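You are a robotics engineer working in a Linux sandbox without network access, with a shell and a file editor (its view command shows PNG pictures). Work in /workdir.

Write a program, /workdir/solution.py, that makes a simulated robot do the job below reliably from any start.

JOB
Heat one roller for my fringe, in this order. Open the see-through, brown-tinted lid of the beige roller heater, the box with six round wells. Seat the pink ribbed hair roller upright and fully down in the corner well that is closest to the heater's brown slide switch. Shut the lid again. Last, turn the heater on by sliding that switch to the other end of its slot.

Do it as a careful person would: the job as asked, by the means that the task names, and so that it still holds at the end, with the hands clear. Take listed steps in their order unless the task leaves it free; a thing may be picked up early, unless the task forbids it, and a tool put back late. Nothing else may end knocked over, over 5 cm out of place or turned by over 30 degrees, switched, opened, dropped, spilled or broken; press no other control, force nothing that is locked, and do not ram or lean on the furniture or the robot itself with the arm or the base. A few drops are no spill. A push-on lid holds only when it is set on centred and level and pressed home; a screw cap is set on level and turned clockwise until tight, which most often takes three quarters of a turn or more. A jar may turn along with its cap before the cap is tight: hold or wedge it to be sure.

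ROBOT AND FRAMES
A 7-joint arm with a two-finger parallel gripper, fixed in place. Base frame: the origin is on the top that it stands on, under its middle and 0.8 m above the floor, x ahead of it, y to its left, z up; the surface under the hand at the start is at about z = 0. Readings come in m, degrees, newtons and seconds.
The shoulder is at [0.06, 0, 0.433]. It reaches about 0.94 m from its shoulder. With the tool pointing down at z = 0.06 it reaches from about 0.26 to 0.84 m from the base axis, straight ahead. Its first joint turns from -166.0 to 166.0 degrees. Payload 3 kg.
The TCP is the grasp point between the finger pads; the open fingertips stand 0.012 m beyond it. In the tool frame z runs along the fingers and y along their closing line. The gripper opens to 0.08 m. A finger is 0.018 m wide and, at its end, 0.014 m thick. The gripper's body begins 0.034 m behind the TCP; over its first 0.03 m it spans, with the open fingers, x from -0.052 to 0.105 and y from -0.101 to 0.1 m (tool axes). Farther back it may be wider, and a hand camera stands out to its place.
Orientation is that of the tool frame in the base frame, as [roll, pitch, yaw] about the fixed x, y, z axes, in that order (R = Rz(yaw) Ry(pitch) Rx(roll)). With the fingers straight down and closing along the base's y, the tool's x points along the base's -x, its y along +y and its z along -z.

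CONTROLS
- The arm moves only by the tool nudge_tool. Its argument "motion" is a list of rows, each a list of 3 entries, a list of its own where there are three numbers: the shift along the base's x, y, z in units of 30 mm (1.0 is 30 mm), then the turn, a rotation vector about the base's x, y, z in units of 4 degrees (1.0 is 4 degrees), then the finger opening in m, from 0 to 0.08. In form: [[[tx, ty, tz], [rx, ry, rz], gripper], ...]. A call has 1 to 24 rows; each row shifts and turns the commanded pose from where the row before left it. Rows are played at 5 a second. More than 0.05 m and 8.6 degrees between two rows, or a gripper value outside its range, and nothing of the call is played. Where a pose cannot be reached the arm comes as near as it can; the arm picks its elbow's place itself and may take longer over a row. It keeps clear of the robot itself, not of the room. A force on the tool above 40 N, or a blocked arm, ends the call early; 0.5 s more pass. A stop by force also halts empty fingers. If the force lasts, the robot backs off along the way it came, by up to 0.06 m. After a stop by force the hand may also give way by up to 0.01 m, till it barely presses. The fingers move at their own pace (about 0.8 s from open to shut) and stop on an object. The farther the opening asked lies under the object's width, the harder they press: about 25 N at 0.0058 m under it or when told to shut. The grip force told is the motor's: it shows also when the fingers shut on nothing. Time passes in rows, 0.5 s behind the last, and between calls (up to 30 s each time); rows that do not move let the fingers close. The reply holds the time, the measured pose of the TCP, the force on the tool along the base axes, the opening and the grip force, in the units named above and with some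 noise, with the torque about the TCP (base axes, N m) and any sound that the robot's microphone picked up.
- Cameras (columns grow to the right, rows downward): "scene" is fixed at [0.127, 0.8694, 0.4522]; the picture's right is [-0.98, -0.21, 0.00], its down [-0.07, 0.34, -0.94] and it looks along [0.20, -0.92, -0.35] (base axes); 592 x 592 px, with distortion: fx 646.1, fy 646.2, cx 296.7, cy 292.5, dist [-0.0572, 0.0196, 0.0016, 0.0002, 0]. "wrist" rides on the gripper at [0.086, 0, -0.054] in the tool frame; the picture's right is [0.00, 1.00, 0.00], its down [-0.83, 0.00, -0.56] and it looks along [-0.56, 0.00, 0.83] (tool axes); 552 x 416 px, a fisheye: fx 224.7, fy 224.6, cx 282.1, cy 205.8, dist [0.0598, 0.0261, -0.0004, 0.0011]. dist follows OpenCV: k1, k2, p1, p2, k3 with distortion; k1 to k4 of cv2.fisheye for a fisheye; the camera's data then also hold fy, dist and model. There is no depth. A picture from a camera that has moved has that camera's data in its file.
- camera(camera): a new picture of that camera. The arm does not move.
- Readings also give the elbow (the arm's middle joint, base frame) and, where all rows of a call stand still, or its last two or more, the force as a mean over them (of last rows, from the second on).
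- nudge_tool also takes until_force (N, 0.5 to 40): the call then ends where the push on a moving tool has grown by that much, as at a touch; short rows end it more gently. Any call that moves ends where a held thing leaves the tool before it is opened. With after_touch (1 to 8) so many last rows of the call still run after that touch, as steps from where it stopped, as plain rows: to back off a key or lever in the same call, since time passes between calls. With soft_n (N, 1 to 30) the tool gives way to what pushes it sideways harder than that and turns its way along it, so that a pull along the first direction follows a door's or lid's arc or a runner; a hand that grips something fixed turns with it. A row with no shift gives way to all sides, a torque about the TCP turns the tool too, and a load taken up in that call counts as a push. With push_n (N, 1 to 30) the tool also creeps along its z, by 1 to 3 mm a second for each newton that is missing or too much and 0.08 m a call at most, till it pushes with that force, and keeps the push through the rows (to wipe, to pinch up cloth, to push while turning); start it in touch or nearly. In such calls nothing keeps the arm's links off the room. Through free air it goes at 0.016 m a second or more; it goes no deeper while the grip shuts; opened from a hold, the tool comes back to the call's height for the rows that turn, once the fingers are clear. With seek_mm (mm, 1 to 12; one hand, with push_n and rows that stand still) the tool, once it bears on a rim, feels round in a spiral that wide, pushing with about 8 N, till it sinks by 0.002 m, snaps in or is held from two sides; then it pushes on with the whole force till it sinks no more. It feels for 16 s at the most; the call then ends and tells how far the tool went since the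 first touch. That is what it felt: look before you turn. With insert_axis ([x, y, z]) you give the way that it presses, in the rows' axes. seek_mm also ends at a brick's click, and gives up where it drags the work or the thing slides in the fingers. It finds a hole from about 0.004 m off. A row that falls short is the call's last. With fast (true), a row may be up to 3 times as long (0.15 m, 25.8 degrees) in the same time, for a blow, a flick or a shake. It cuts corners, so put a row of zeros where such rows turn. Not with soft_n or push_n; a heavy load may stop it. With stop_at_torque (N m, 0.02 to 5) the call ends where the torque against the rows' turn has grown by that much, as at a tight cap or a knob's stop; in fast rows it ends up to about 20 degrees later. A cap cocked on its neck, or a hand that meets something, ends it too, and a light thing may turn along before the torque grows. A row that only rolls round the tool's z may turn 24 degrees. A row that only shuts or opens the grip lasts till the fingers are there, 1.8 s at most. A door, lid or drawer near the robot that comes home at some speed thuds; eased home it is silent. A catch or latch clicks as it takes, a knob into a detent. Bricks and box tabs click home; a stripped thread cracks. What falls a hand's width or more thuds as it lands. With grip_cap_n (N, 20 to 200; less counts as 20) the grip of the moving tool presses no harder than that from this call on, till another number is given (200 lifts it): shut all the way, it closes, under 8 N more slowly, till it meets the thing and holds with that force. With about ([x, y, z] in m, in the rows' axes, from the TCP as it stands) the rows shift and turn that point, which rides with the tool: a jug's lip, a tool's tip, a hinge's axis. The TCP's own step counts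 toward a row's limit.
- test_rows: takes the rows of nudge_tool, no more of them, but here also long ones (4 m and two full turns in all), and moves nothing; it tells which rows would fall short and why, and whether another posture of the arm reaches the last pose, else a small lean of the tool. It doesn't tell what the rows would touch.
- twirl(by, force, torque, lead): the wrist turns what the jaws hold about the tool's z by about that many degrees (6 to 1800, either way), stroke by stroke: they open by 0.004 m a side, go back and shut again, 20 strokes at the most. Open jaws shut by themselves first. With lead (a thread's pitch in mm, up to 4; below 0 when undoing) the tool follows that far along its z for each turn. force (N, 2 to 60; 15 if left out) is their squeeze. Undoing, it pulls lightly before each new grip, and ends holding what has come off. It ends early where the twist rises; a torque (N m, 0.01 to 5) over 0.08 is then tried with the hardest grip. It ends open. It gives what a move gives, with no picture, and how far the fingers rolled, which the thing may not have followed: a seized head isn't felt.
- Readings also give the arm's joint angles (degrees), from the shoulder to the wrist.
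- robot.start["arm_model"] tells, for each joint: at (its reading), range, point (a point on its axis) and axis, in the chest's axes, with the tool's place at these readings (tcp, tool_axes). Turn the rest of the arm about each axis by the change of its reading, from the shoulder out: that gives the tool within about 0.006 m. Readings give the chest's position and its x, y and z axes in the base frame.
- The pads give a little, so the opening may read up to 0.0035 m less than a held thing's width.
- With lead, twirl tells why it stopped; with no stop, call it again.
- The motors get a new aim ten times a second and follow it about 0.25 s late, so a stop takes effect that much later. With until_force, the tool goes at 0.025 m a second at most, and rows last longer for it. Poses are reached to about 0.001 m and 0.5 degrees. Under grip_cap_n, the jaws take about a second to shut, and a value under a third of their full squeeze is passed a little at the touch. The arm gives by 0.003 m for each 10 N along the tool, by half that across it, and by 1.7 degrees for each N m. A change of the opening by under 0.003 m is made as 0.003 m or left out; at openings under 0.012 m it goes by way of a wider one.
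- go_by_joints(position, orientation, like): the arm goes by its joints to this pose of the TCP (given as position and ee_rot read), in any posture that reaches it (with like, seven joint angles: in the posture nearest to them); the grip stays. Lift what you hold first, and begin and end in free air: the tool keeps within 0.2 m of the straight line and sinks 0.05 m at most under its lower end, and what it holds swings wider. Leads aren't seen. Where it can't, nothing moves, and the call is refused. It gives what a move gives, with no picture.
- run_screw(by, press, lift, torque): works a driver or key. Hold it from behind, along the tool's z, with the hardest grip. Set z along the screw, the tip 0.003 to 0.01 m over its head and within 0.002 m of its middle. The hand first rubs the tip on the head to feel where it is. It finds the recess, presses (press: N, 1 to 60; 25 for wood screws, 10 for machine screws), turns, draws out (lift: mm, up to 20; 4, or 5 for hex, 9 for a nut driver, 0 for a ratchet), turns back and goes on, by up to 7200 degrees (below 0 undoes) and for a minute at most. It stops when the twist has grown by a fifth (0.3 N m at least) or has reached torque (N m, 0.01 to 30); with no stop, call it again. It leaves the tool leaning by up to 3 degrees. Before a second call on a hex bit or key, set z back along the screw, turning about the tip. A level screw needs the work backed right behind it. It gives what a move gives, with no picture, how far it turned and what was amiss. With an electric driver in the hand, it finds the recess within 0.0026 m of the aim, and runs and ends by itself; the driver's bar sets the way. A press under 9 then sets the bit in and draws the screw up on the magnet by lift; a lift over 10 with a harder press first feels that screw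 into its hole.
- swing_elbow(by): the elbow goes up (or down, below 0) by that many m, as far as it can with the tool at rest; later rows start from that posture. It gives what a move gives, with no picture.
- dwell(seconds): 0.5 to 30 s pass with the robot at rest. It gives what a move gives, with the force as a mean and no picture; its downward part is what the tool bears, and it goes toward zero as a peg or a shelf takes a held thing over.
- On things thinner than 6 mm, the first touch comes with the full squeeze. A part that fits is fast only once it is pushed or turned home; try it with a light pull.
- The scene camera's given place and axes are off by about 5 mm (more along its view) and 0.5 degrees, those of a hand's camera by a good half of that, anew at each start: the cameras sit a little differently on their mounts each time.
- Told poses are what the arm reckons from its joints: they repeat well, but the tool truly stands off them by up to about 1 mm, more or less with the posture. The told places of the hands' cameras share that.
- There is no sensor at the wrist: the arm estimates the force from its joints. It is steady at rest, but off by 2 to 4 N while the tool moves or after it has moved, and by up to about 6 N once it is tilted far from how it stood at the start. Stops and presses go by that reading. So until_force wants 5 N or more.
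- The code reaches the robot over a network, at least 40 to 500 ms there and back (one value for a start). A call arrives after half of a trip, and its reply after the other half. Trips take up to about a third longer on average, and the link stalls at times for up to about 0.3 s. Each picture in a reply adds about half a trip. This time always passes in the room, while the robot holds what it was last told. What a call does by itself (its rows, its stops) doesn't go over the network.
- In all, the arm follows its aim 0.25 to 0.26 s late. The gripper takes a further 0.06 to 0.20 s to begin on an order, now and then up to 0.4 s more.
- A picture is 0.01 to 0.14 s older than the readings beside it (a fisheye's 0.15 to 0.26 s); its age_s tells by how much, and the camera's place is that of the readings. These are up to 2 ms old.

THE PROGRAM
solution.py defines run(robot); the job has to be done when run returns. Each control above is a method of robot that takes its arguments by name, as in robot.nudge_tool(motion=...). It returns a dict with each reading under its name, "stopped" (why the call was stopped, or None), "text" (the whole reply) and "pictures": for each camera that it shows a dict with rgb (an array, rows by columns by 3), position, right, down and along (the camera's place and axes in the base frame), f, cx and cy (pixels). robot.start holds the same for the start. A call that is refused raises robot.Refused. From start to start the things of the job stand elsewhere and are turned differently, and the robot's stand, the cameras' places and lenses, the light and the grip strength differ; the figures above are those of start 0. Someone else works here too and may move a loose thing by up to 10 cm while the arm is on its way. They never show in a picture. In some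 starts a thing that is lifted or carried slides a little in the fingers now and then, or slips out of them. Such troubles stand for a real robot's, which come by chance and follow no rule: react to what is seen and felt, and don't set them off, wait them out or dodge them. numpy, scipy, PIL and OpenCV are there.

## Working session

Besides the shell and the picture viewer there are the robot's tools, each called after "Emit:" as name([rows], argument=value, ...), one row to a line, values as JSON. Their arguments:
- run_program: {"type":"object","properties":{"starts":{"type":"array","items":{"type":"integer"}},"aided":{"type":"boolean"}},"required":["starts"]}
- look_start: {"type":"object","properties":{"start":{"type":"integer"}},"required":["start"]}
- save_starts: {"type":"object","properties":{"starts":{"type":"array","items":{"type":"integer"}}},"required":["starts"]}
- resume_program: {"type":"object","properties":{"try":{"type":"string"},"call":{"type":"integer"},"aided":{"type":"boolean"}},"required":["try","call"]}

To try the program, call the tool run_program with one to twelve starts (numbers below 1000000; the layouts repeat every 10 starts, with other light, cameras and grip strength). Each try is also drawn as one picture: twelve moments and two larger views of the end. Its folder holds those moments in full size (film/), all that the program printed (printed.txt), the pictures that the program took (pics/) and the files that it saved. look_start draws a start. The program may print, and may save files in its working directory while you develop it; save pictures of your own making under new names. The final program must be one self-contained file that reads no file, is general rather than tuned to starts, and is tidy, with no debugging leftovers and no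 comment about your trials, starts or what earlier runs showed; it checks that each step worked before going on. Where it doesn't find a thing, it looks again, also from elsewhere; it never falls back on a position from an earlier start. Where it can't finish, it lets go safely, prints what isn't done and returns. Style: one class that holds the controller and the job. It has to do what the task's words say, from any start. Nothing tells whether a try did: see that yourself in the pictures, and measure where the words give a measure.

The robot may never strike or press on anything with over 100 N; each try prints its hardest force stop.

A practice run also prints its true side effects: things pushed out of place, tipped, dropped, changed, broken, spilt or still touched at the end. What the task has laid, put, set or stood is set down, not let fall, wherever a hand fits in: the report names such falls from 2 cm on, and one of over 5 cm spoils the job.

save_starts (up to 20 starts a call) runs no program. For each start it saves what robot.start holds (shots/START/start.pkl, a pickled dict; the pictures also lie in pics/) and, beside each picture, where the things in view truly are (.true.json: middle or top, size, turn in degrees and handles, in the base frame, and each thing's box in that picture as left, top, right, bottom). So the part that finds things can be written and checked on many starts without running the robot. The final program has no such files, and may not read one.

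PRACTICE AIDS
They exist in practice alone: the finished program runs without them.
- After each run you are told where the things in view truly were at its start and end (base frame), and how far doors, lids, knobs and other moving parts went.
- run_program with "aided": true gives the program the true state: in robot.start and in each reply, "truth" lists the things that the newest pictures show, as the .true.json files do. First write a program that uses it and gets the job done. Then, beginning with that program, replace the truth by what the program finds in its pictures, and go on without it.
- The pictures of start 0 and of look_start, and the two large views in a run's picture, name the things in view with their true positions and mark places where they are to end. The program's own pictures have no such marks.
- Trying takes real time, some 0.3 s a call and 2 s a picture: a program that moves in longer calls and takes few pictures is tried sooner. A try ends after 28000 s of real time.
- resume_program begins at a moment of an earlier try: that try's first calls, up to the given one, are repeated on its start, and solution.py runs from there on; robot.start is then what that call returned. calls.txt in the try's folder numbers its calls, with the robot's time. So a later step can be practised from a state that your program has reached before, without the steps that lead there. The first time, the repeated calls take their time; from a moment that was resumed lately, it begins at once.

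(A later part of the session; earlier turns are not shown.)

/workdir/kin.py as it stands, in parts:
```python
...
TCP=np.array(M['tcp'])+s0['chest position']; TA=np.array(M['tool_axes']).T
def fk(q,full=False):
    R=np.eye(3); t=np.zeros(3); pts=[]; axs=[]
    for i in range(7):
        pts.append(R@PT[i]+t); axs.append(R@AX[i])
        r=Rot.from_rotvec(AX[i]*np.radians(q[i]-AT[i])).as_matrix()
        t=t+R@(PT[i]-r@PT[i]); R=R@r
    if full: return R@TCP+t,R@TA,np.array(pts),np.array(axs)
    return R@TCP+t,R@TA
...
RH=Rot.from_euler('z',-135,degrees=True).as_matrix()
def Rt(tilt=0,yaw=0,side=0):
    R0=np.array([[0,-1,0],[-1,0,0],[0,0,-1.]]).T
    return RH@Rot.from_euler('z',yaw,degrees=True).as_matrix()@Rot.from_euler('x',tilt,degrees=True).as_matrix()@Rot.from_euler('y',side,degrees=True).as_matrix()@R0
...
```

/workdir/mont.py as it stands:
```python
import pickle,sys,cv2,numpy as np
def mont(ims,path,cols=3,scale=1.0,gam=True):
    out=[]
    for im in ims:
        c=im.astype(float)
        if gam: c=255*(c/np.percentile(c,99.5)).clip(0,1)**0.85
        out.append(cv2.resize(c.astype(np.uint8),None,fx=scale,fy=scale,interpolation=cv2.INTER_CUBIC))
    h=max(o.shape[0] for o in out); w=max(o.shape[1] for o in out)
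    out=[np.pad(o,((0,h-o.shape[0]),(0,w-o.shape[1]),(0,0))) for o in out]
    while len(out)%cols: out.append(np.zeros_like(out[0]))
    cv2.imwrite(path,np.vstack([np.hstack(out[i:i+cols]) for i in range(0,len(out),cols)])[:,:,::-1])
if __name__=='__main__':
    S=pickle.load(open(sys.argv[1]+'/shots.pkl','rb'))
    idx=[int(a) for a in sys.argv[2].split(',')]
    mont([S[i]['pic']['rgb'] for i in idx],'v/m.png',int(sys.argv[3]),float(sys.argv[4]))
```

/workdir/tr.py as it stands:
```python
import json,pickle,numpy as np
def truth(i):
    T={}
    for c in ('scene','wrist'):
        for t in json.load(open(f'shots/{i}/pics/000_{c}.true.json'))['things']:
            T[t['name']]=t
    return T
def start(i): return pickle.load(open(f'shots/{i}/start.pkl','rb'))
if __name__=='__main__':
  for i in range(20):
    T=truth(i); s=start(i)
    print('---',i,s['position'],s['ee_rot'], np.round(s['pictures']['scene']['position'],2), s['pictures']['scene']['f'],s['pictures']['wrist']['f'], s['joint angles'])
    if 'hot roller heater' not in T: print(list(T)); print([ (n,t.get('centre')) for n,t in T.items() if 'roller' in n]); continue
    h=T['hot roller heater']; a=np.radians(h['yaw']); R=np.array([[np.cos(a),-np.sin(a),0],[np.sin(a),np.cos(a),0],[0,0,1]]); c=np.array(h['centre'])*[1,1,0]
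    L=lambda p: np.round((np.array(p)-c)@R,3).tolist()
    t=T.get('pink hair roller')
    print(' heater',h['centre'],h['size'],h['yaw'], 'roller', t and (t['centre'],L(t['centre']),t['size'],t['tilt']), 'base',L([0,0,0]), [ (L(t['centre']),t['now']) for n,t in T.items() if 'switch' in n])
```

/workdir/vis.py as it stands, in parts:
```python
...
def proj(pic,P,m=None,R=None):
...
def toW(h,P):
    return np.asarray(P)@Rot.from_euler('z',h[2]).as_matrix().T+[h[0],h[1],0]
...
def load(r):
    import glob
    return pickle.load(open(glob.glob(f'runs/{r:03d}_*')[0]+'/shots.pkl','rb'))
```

View /workdir/v/m.png

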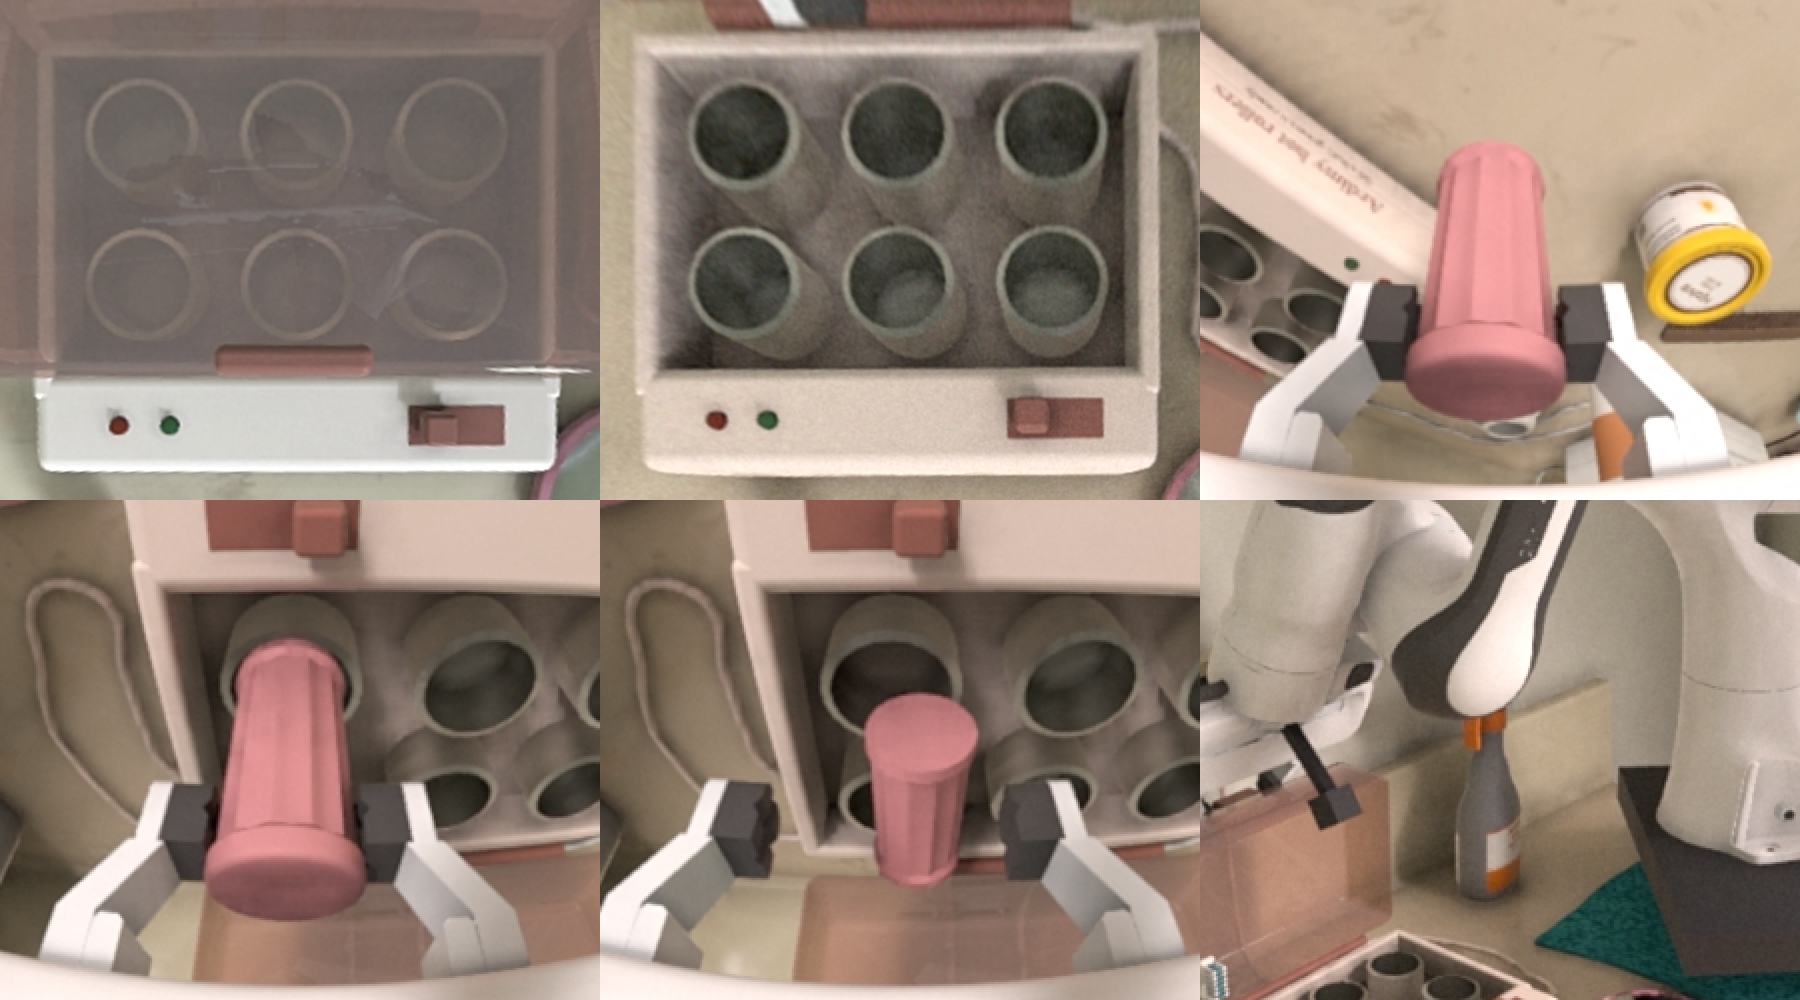

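```bash
cd /workdir; cat >> vis.py <<'E'
from scipy.ndimage import gaussian_filter1d
def seg(a,b,n):
    a,b=np.array(a,float),np.array(b,float); t=np.linspace(0,1,n)[:,None]
    return a+(b-a)*t
def grey(pic):
    if 'g' not in pic: pic['g']=pic['rgb'].astype(np.float32)@np.array([.2,.5,.3],np.float32)
    return pic['g']
def measure(img,uv,nrm,reach):
    """edge offsets along nrm where img rises"""
    s=np.arange(-reach-2,reach+2.01,0.5); tan=np.stack([-nrm[:,1],nrm[:,0]],-1)
    pr=0
    for t in (-1,0,1):
        q=uv[:,None]+nrm[:,None]*s[None,:,None]+t*tan[:,None]
        pr=pr+map_coordinates(img,[q[...,1],q[...,0]],order=1,mode='nearest')/3
    g=gaussian_filter1d(pr,1.4,axis=1,order=1)*2
    k=np.argmax(g[:,4:-4],1)+4; i=np.arange(len(k)); a,b,c=g[i,k-1],g[i,k],g[i,k+1]
    ok=(b>=a)&(b>=c)
    return s[k]+0.25*(a-c)/np.minimum(a-2*b+c,-1e-6)*ok, b*ok
def line(a,b,n,out):
    P=seg(a,b,n); d=P[-1]-P[0]; return P,np.tile(d/np.linalg.norm(d),(n,1)),np.tile(out,(n,1)).astype(float)
def circle(c,r,n,sgn=1,a0=0,a1=360):
    a=np.radians(np.linspace(a0,a1,n,endpoint=False)); e=np.stack([np.cos(a),np.sin(a),0*a],-1)
    return np.array(c)+r*e,np.stack([-np.sin(a),np.cos(a),0*a],-1),sgn*e
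def cat(L): return [np.vstack(x) for x in zip(*L)]
def normals(f,P,T,O):
    uv=f(P); t=f(P+T*1e-4)-uv; t/=np.linalg.norm(t,axis=1)[:,None]; n=np.stack([-t[:,1],t[:,0]],-1)
    n*=np.sign(((f(P+O*1e-4)-uv)*n).sum(1))[:,None]
    return uv,n
def draw(pic,uvs,scale=3,box=None):
    im=cv2.resize(pic['rgb'],None,fx=scale,fy=scale,interpolation=cv2.INTER_CUBIC).astype(float); im=(255*(im/np.percentile(im,99.5)).clip(0,1)**.8).astype(np.uint8).copy()
    for uv,c in zip(uvs,[(0,255,0),(255,255,0),(0,255,255),(0,0,255)]*5):
        for u in uv: cv2.circle(im,(int(round((u[0]+.5)*scale-.5)),int(round((u[1]+.5)*scale-.5))),1,c,-1)
    if box: im=im[box[1]*scale:box[3]*scale,box[0]*scale:box[2]*scale]
    return im
E
cat > ba.py <<'E'
from vis import *
from mont import mont
G0=dict(px0=.0435,px1=.0815,py0=-.0755,py1=-.0595,pz=.0565,l1=-.073,l2=-.053,ly=-.0675,lz=.057,lr=.004,wx=.062,wy0=-.0115,wy1=.0485,wz=.054,wr=.019,wR=.022,fy=.008,fx=.009,fz=.012,fb=-.006)
def heater(g,op):
    z=g['pz']
    L=[line((.066,g['py0'],z),(.079,g['py0'],z),6,(0,-1,0)),line((.068,g['py1'],z),(.079,g['py1'],z),6,(0,1,0)),line((g['px1'],-.073,z),(g['px1'],-.062,z),6,(1,0,0)),
       line((g['px0'],-.0735,z),(g['px0'],-.071,z),2,(-1,0,0)),line((.046,g['py0'],z),(.06,g['py0'],z),5,(0,-1,0)),
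       circle((g['l1'],g['ly'],g['lz']),g['lr'],8),circle((g['l2'],g['ly'],g['lz']),g['lr'],8)]
    if op:
        for x in (-1,0,1):
            for y in ('wy0','wy1'):
                L+=[circle((x*g['wx'],g[y],g['wz']),g['wr'],16),circle((x*g['wx'],g[y],g['wz']),g['wR'],16,-1)]
    return cat(L)
def fingers(g,w):
    L=[]
    for s in (1,-1):
        y=s*(w/2+g['fy'])
        L+=[line((g['fx'],y,-.003),(g['fx'],y,.009),7,(0,s,0)),line((g['fx'],s*(w/2+.002),g['fz']),(g['fx'],s*(w/2+.0065),g['fz']),4,(0,0,1)),
            line((-g['fx'],s*(w/2+.002),g['fb']),(-g['fx'],s*(w/2+.006),g['fb']),3,(-1,0,0))]
    return cat(L)
def toolpic(S):
    p=dict(S[0]['pic']); W=[s for s in S if s['pic']['model']=='fisheye']
    for k in ('right','down','along'): p[k]=np.mean([s['pic'][k]@s['R'] for s in W],0)
    p['position']=np.mean([(s['pic']['position']-s['p'])@s['R'] for s in W],0); return p
if __name__=='__main__':
  runs={2:load(2),3:load(3),4:load(4)}; TP={r:toolpic(S) for r,S in runs.items()}
  for r in TP: print(TP[r]['position'],TP[r]['along'],TP[r]['right'])
  ya=np.radians(-135)
  groups=[(2,[0,1,2,3,5,6,7,8,9],0,[.4117,.1963,ya]),(3,[0,1],0,[.4117,.1963,ya]),(3,[20,21],1,[.4117,.1963,ya]),(4,[0,1,2],0,[.3763,.2317,ya]),(4,[7,8],1,[.377,.231,ya])]
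  fv=[(2,[0,1,2,11]),(3,[0,20,21]),(4,[0,1,7,10])]
  free=['px0','px1','py0','py1','pz','l1','l2','ly','lz','lr','wx','wy0','wy1','wz','wr','wR','fy','fx','fb','fz']
  sig={k:.002 for k in free}; sig.update(fz=.0002,fx=.0002)
  x0=np.r_[np.zeros(18),np.concatenate([g[3] for g in groups]),[G0[k] for k in free]]
  sg=np.r_[np.tile([.003]*3+[.005]*3,3),[.0003,.0003,.001]*2,[.003,.003,.02],[.0004,.0004,.001],[.003,.003,.02],[sig[k] for k in free]]
  def items(x):
    g=dict(G0); g.update(zip(free,x[33:])); out=[]
    for k,(r,idx,op,_) in enumerate(groups):
        m=x[(r-2)*6:][:6]; h=x[18+3*k:][:3]; M=heater(g,op)
        for i in idx: out.append((runs[r][i]['pic'],(lambda P,p=runs[r][i]['pic'],h=h,m=m: proj(p,toW(h,P),m)),M))
    for r,idx in fv:
        m=x[(r-2)*6:][:6]
        for i in idx: out.append((runs[r][i]['pic'],(lambda P,p=TP[r],m=m: proj(p,P,m)),fingers(g,runs[r][i]['w'])))
    return out
  x=x0.copy()
  for reach in (7,5,4,3,2,2,1.5):
    obs=[]
    for pic,f,(P,T,O) in items(x):
        uv,n=normals(f,P,T,O); d,st=measure(grey(pic),uv,n,reach); obs.append((uv+n*d[:,None],n,np.clip(st/6,0,1)*(st>1.5)))
    def res(y):
        x=x0+y*sg
        return np.r_[np.concatenate([((f(M[0])-q)*n).sum(1)*w/0.4 for (pic,f,M),(q,n,w) in zip(items(x),obs)]),y]
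    o=least_squares(res,(x-x0)/sg,loss='soft_l1',max_nfev=6); x=x0+o.x*sg; print(reach,np.median(np.abs(o.fun))*.4,np.sqrt(np.mean(o.fun**2))*.4)
  print(x[:18].reshape(3,6)*1000); print(x[18:33].reshape(5,3)*[1,1,57.2958]); print({k:round(float(v),4) for k,v in zip(free,x[33:])})
  pickle.dump(x,open('ba.pkl','wb'))
  it=items(x); print([round(float(np.sqrt(np.mean((((f(M[0])-q)*n).sum(1)*w)**2))),2) for (pic,f,M),(q,n,w) in zip(it,obs)])
  mont([draw(it[i][0],[it[i][1](it[i][2][0])],3,b) for i,b in ((3,(140,90,420,300)),(12,(180,60,460,270)),(17,(200,80,480,290)),(21,(160,200,440,410)))],'v/m.png',2,1,False)
E
time python3 ba.py
```

```text
[ 0.0862  0.0001 -0.0538] [-0.5634  0.0001  0.8262] [0.0003 1.     0.0001]
[ 0.0862  0.0003 -0.0537] [-0.5613 -0.0008  0.8277] [-0.0009  1.      0.0003]
[ 0.0863  0.0003 -0.0537] [-0.5632  0.0014  0.8264] [ 0.0009  1.     -0.0011]
7 0.25600414560676893 1.582435850675321
5 0.18614879322873915 0.6161987020119768
4 0.16118908015377875 0.42908323385484093
3 0.15650200599223438 0.35702272495223897
2 0.15595699117948658 0.33202992190839803
2 0.15553802889751542 0.3280422425482617
1.5 0.15443718610071905 0.2997769426075801
[[-2.316  -0.7821  5.1975 -3.8282  2.3667  3.5698]
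 [-2.1815 -3.5868  2.6899 -2.9416  3.5496  1.226 ]
 [ 4.0837 -2.8229  0.4991 -1.8989 -3.2461  2.4497]]
[[   0.4116    0.1962 -134.9919]
 [   0.4113    0.196  -134.9151]
 [   0.4104    0.1968 -134.6497]
 [   0.3755    0.2315 -134.9939]
 [   0.3775    0.23   -134.8492]]
{'px0': 0.0436, 'px1': 0.0816, 'py0': -0.0756, 'py1': -0.0597, 'pz': 0.0537, 'l1': -0.0706, 'l2': -0.0506, 'ly': -0.0679, 'lz': 0.0544, 'lr': 0.0037, 'wx': 0.0616, 'wy0': -0.0127, 'wy1': 0.047, 'wz': 0.0531, 'wr': 0.019, 'wR': 0.0224, 'fy': 0.0096, 'fx': 0.0094, 'fb': -0.0029, 'fz': 0.0116}
[0.22, 0.42, 0.6, 0.4, 0.51, 0.47, 0.23, 0.21, 0.2, 0.38, 0.56, 0.21, 0.27, 0.37, 0.21, 0.22, 0.21, 0.34, 0.16, 0.13, 0.14, 0.16, 0.25, 0.15, 0.49, 0.15, 0.14, 0.15, 0.14]
real	0m9.342s
user	0m11.603s
sys	0m0.436s
```

View /workdir/v/m.png

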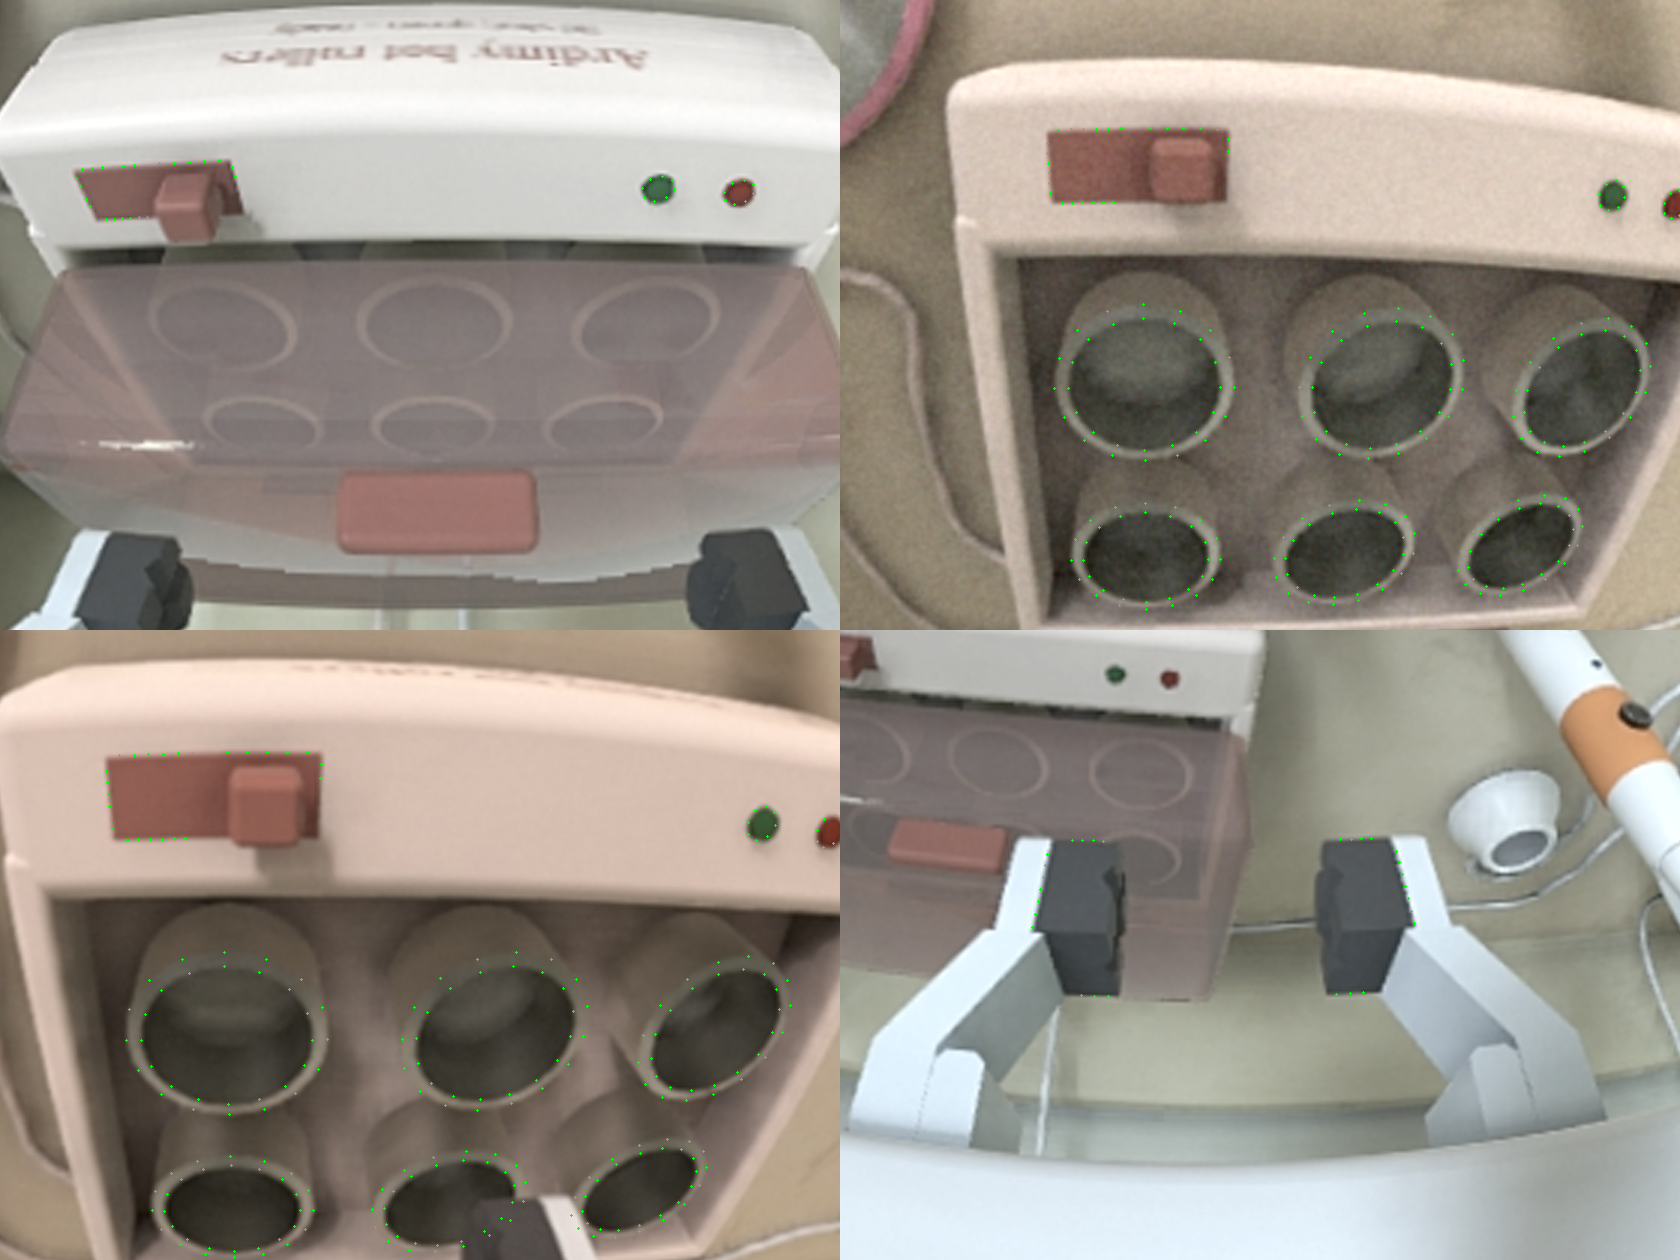

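```bash
cd /workdir; cat > ov.py <<'E'
from ba import *
x=pickle.load(open('ba.pkl','rb')); S=load(4); m=x[12:18]; h=x[30:33]; tp=toolpic(S)
ims=[]
for i in (16,17):
    s=S[i]; pic=s['pic']
    well=proj(pic,toW(h,circle((.0616,-.0127,.0531),.019,40)[0]),m)
    ro=proj(tp,np.vstack([circle((0,0,z),.0165,40)[0] for z in (0.0563,0.0563-.069)]),m)
    ims.append(draw(pic,[well,ro],4,(200,170,350,360)))
s=S[11]; r=[t for t in s['truth'] if t['name']=='pink hair roller'][0]['centre']
ims.append(draw(s['pic'],[proj(s['pic'],np.vstack([circle((r[0],r[1],z),.0165,40)[0] for z in (0,.069)]),m)],5,(215,130,335,280)))
S=load(2); m=x[0:6]; h=x[18:21]
def box(x0,x1,y0,y1,z0,z1,n=20):
    L=[]
    for a in (y0,y1):
        for b in (z0,z1): L.append(seg((x0,a,b),(x1,a,b),n))
    for a in (x0,x1):
        for b in (z0,z1): L.append(seg((a,y0,b),(a,y1,b),n//2))
        for b in (y0,y1): L.append(seg((a,b,z0),(a,b,z1),n//2))
    return np.vstack(L)
for i,b,sc in ((3,(220,180,370,330),4),(5,(230,100,380,330),4),(6,(200,100,400,330),3)):
    pic=S[i]['pic']; f=lambda P: proj(pic,toW(h,P),m)
    ims.append(draw(pic,[f(box(-.02,.02,-.0425,-.0345,.112,.130,10)),f(box(-.105,.105,-.0445,.0875,.057,.112,40)),f(box(.048,.06,-.0735,-.0615,.054,.068,8))],sc,b))
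mont(ims,'v/m.png',3,1,False)
E
python3 ov.py
```

```text
(no output)
```

View /workdir/v/m.png

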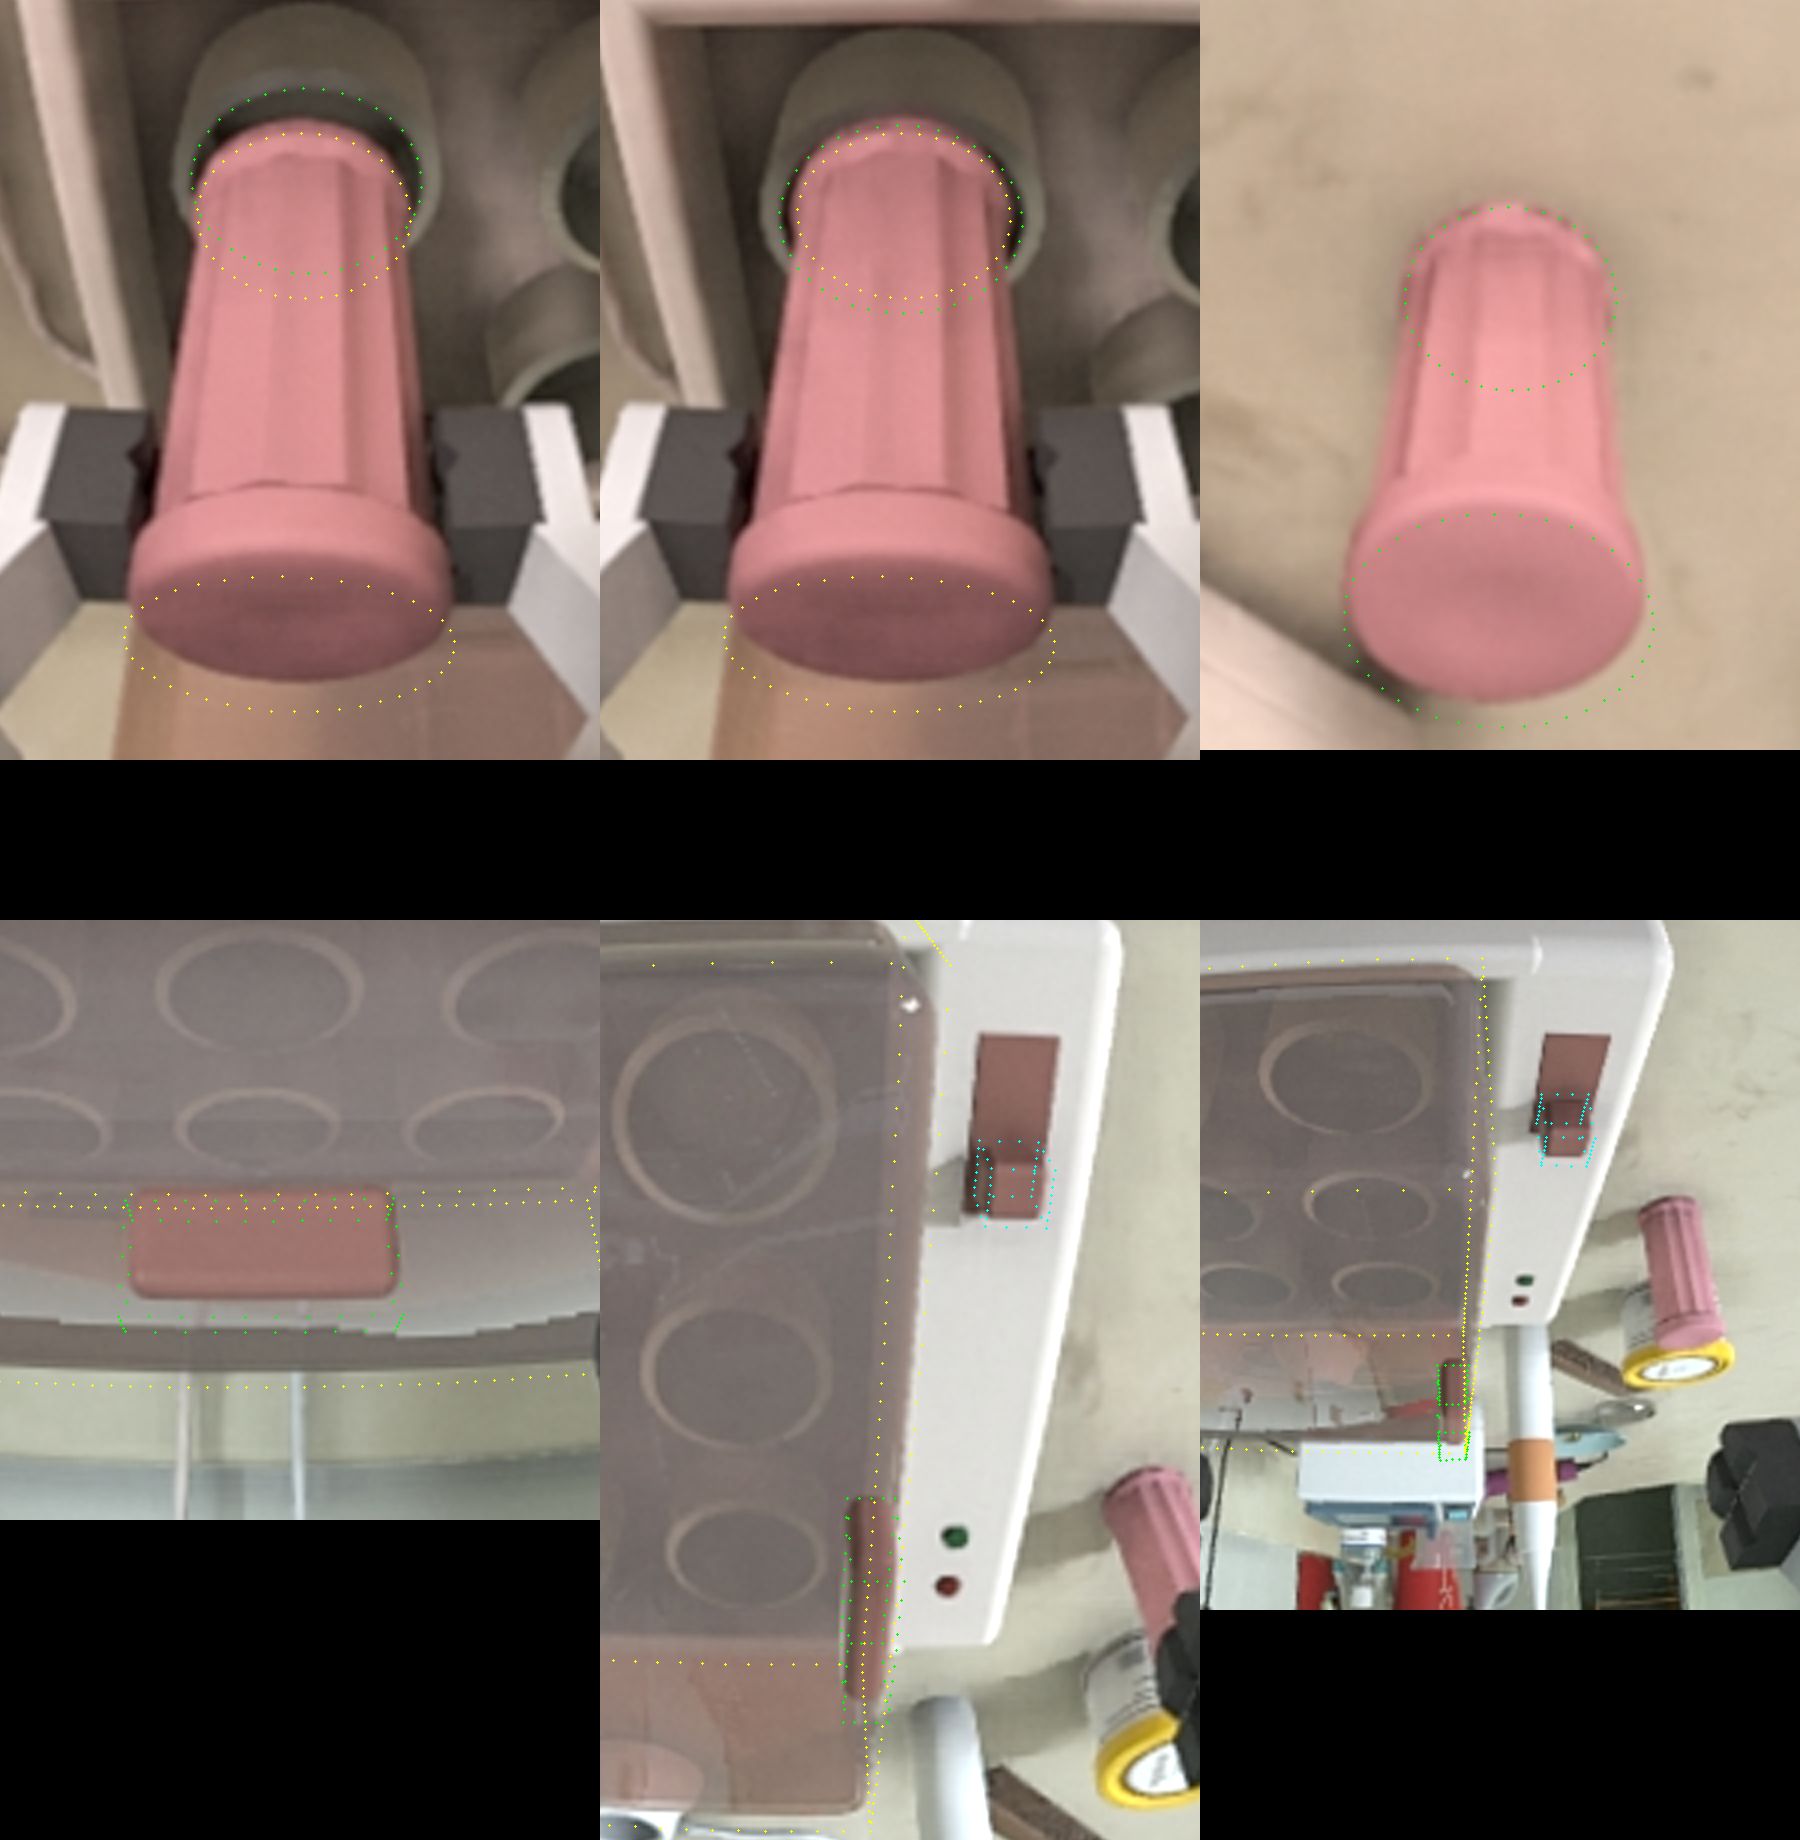

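```bash
cd /workdir
cat >> vis.py <<'E'
def unit(v): v=np.asarray(v,float); return v/np.linalg.norm(v,axis=-1,keepdims=True)
def eye(pic,m): return pic['position']+m[:3]@np.array([pic['right'],pic['down'],pic['along']])
def box_sil(lo,hi,rho,e,n=8):
    lo,hi=np.array(lo)+rho,np.array(hi)-rho; L=[]; I=np.eye(3); tags=[]
    for a in range(3):
        b,c=(a+1)%3,(a+2)%3
        for sb in (-1,1):
            for sc in (-1,1):
                p=np.zeros(3); p[b]=hi[b] if sb>0 else lo[b]; p[c]=hi[c] if sc>0 else lo[c]; q=p.copy(); p[a]=lo[a]; q[a]=hi[a]
                L.append((seg(p+(q-p)*.1,q-(q-p)*.1,n),np.tile(I[a],(n,1)),np.tile(sb*I[b]+sc*I[c],(n,1)),np.tile(sb*I[b],(n,1)),np.tile(sc*I[c],(n,1))))
    P,T,O,A,B=cat(L); v=e-P; vis=(A*v).sum(1)*(B*v).sum(1)<0
    N=unit(np.cross(T,v)); N*=np.sign((N*O).sum(1))[:,None]
    return P+rho*N,T,N,vis
def cyl_sil(r,z0,z1,rho,e,n=32):
    L=[]
    for z,s in ((z0+rho,-1),(z1-rho,1)):
        P,T,E=circle((0,0,z),r-rho,n); v=e-P; vis=(E*v).sum(1)*s*v[:,2]<0
        N=unit(np.cross(T,v)); N*=np.sign((N*(E+[0,0,s])).sum(1))[:,None]; L.append((P+rho*N,T,N,vis[:,None]))
    P,T,N,v=cat(L); return P,T,N,v[:,0]
def measure_c(pic,uv,nrm,reach):
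    s=np.arange(-reach-2,reach+2.01,0.5); tan=np.stack([-nrm[:,1],nrm[:,0]],-1); im=pic['rgb'].astype(np.float32)
    pr=0
    for t in (-1,0,1):
        q=(uv[:,None]+nrm[:,None]*s[None,:,None]+t*tan[:,None]).astype(np.float32); pr=pr+cv2.remap(im,q[...,0],q[...,1],cv2.INTER_LINEAR)/3
    g=gaussian_filter1d(pr,1.4,axis=1,order=1)*2; mu=g.mean(2,keepdims=True); g=np.sqrt((mu**2).sum(2)+4*((g-mu)**2).sum(2))
    k=np.argmax(g[:,4:-4],1)+4; i=np.arange(len(k)); a,b,c=g[i,k-1],g[i,k],g[i,k+1]; ok=(b>=a)&(b>=c)
    return s[k]+0.25*(a-c)/np.minimum(a-2*b+c,-1e-6)*ok, b*ok
E
cat > ba2.py <<'E'
from ba import *
X=pickle.load(open('ba.pkl','rb')); runs={2:load(2),3:load(3),4:load(4)}
def fit(items,x0,sg,reaches=(5,4,3,2,2)):
    x0=np.array(x0,float); sg=np.array(sg); x=x0.copy()
    for reach in reaches:
        obs=[]
        for pic,f,(P,T,O,v) in items(x):
            uv,n=normals(f,P,T,O); d,st=measure_c(pic,uv,n,reach); obs.append((uv+n*d[:,None],n,v*np.clip(st/6,0,1)*(st>1.5)))
        res=lambda y: np.r_[np.concatenate([((f(M[0])-q)*n).sum(1)*w/0.4 for (pic,f,M),(q,n,w) in zip(items(x0+y*sg),obs)]),y]
        o=least_squares(res,(x-x0)/sg,loss='cauchy',max_nfev=8); x=x0+o.x*sg
    print(x,'rms',np.sqrt((o.fun**2).sum()/sum((w>0).sum() for q,n,w in obs))*.4); return x
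V=[(2,i,X[18:21]) for i in (1,2,3,4,5,6,7)]+[(3,1,X[21:24]),(4,1,X[27:30]),(4,2,X[27:30])]
def toH(h,p): return (p-[h[0],h[1],0])@Rot.from_euler('z',h[2]).as_matrix()
def mk(lo,hi,rho,cond,n=8):
    out=[]
    for r,i,h in V:
        pic=runs[r][i]['pic']; m=X[(r-2)*6:][:6]; P,T,N,v=box_sil(lo,hi,rho,toH(h,eye(pic,m)),n)
        out.append((pic,(lambda P,pic=pic,h=h,m=m: proj(pic,toW(h,P),m)),(P,T,N,v&cond(P))))
    return out
tab=lambda x: mk((-x[0],x[1],x[3]),(x[0],x[2],x[4]),x[5],lambda P:True)
xt=fit(tab,[.02,-.0425,-.0345,.110,.128,.002],[.002]*5+[.0005])
knob=lambda x: mk((x[0],x[2],.05),(x[1],x[3],x[4]),x[5],lambda P:P[:,2]>.056)
xk=fit(knob,[.048,.059,-.0735,-.0625,.066,.0015],[.002]*5+[.0005],(3,2,2,1.5))
lid=lambda x: mk((-x[0],x[1],x[3]),(x[0],x[2],x[4]),x[5],lambda P:True,16)
xl=fit(lid,[.103,-.044,.087,.055,.110,.002],[.002]*5+[.001])
S=runs[4]; m=X[12:18]; tp=toolpic(S)
def rol(x):
    out=[]
    for r,i,c in ((4,10,x[3:5]),(4,11,x[3:5]),(4,12,x[3:5]),(2,0,x[5:7]),(2,5,x[5:7]),(2,6,x[5:7]),(2,7,x[5:7]),(2,8,x[5:7]),(2,3,x[5:7])):
        pic=runs[r][i]['pic']; m=X[(r-2)*6:][:6]; c=np.r_[c,0]
        out.append((pic,(lambda P,pic=pic,c=c,m=m: proj(pic,P+c,m)),cyl_sil(x[0],0,x[1],x[2],eye(pic,m)-c)))
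    return out
xr=fit(rol,[.0165,.068,.0015,.295,.383,.373,.367],[.001,.002,.001,.003,.003,.003,.003])
d=lambda it,sc,b: draw(it[0],[it[1](it[2][0][it[2][3]])],sc,b)
mont([d(tab(xt)[2],4,(220,200,370,300)),d(knob(xk)[2],6,(150,120,250,190)),d(rol(xr)[1],3,(180,140,380,280)),d(lid(xl)[0],2,(130,130,450,320)),d(lid(xl)[4],2,(70,60,390,320)),d(rol(xr)[2],3,(180,170,380,360))],'v/m.png',3,1,False)
E
python3 ba2.py
```

```text
[ 0.0195 -0.043  -0.035   0.1088  0.126   0.0034] rms 0.7792761348014124
[ 0.048   0.0595 -0.0733 -0.0621  0.0652  0.0008] rms 0.5263184431003093
[ 0.1024 -0.0443  0.0853  0.0522  0.1093  0.0044] rms 0.839842083860137
[0.0163 0.0656 0.0004 0.2949 0.3825 0.372  0.3676] rms 0.6222230882665734
```

View /workdir/v/m.png

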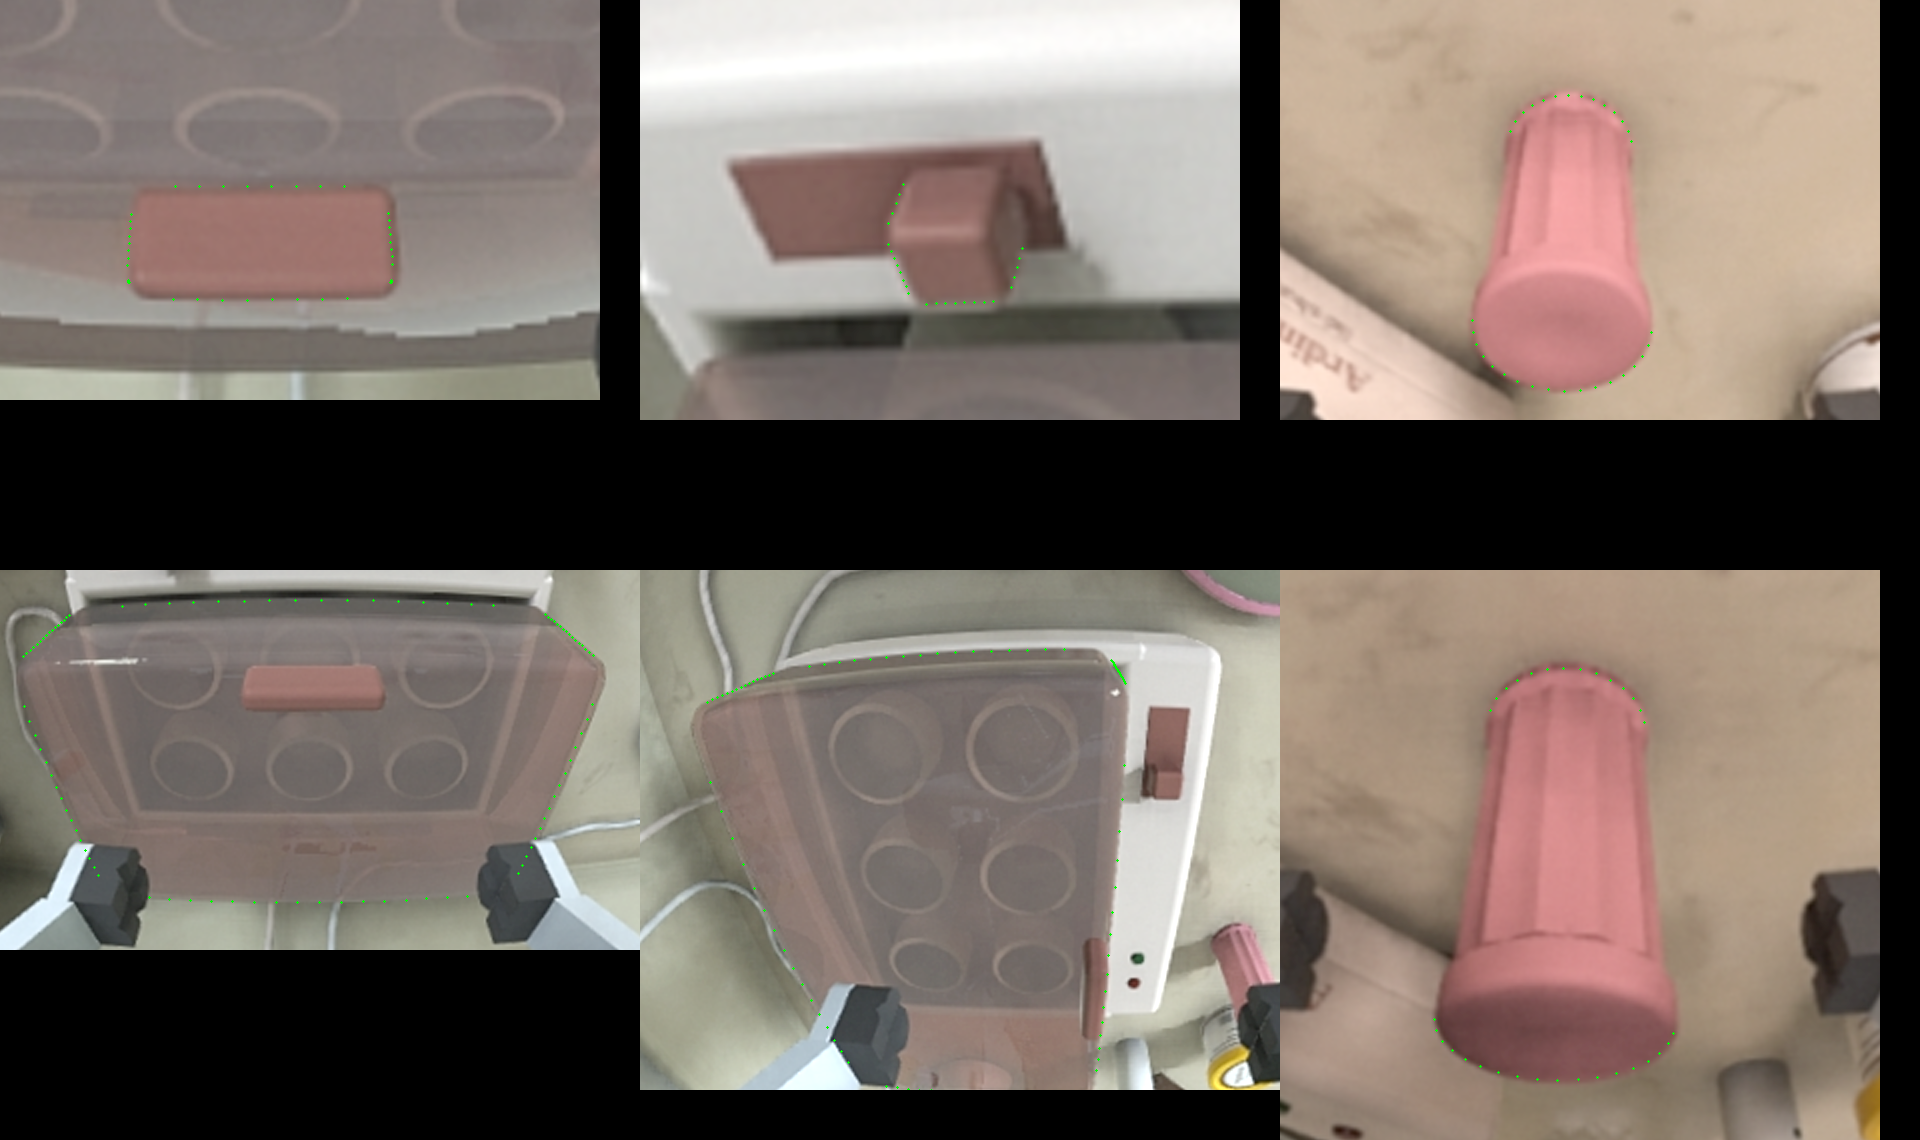

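```bash
cd /workdir
cat > iktest.py <<'E'
from kin import *
def jac(q):
    p,R,pts,ax=fk(q,True); return p,R,np.vstack([np.cross(ax,p-pts).T,ax.T])
def follow(q,poses,W=np.ones(7),n=30):
    q=np.array(q,float); p0,R0=fk(q)
    for p1,R1 in poses:
        w=Rot.from_matrix(R1@R0.T).as_rotvec()
        for u in np.linspace(0,1,n)[1:]:
            for _ in range(2):
                p,R,J=jac(q); e=np.r_[p0+(p1-p0)*u-p,Rot.from_matrix(Rot.from_rotvec(w*u).as_matrix()@R0@R.T).as_rotvec()]
                q+=np.degrees(W*np.linalg.lstsq(J*W,e,rcond=None)[0])
        p0,R0=p1,R1
    return q
c=np.array([.3763,.2317,0]); P=lambda p,t=0,y=0:(c+RH@p,Rt(t,y))
tests=[((103.9,26.7,-74,154.9,5.9,11.7,72.3),[P([.03,.04,.225],10),P([.06,-.01,.2])],(151.8,10.2,-106.5,167,31,18.6,60.1)),
((151.8,10.2,-106.5,167,31.2,18.6,60.1),[P([.062,-.011,.12])],(72.5,19.9,-20.4,158.3,67.3,7.4,31.2)),
((72.5,19.9,-20.4,158.3,67.3,7.4,31.2),[P([.03,-.15,.17]),P([-.049,-.164,.17],0,45)],(94.3,18.5,-31.0,145.3,28.0,20.9,38.1)),
((74.9,17.1,-23.7,160.4,61.1,7.9,36.4),[P([.06,-.01,.2])],(96.4,-8.4,-67.3,167.2,-28.2,18.0,101.6)),
((18.3,-20.3,23.4,155.1,11.6,44.2,77.1),[P([0,-.02,.21])],(13.3,1.3,25.5,158.1,-0.9,20.6,84.6)),
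(start(2)['joint angles'],[P([0,-.03,.33])],(18.3,-20.3,23.4,155.1,11.6,44.2,77.1)),
((104,3,-64,158,7,21,80),[P([0,-.038,.157])],(85.9,16.0,-35.3,155.0,39.2,14.7,58.3)),
((80.5,10.9,-32.4,156.8,23.1,15.3,71.2),[P([.03,-.1,.15],15)],(115.0,20.6,-51.3,160.0,8.8,11.9,101.4))]
for a,ps,b in tests: print(np.round(follow(a,ps)),np.round(b))
E
python3 iktest.py
```

```text
[ 155.    9. -111.  167.   28.   18.   62.] [ 152.   10. -106.  167.   31.   19.   60.]
[ 73.  20. -21. 158.  68.   8.  31.] [ 72.  20. -20. 158.  67.   7.  31.]
[ 95.  19. -31. 145.  28.  21.  38.] [ 94.  18. -31. 145.  28.  21.  38.]
[ 96.  -8. -67. 167. -26.  18.  99.] [ 96.  -8. -67. 167. -28.  18. 102.]
[ 13.   1.  25. 158.  -2.  21.  85.] [ 13.   1.  26. 158.  -1.  21.  85.]
[ 19. -20.  23. 155.  11.  44.  77.] [ 18. -20.  23. 155.  12.  44.  77.]
[ 88.  17. -38. 155.  41.  16.  57.] [ 86.  16. -35. 155.  39.  15.  58.]
[114.  20. -51. 160.   7.  12. 103.] [115.  21. -51. 160.   9.  12. 101.]
```

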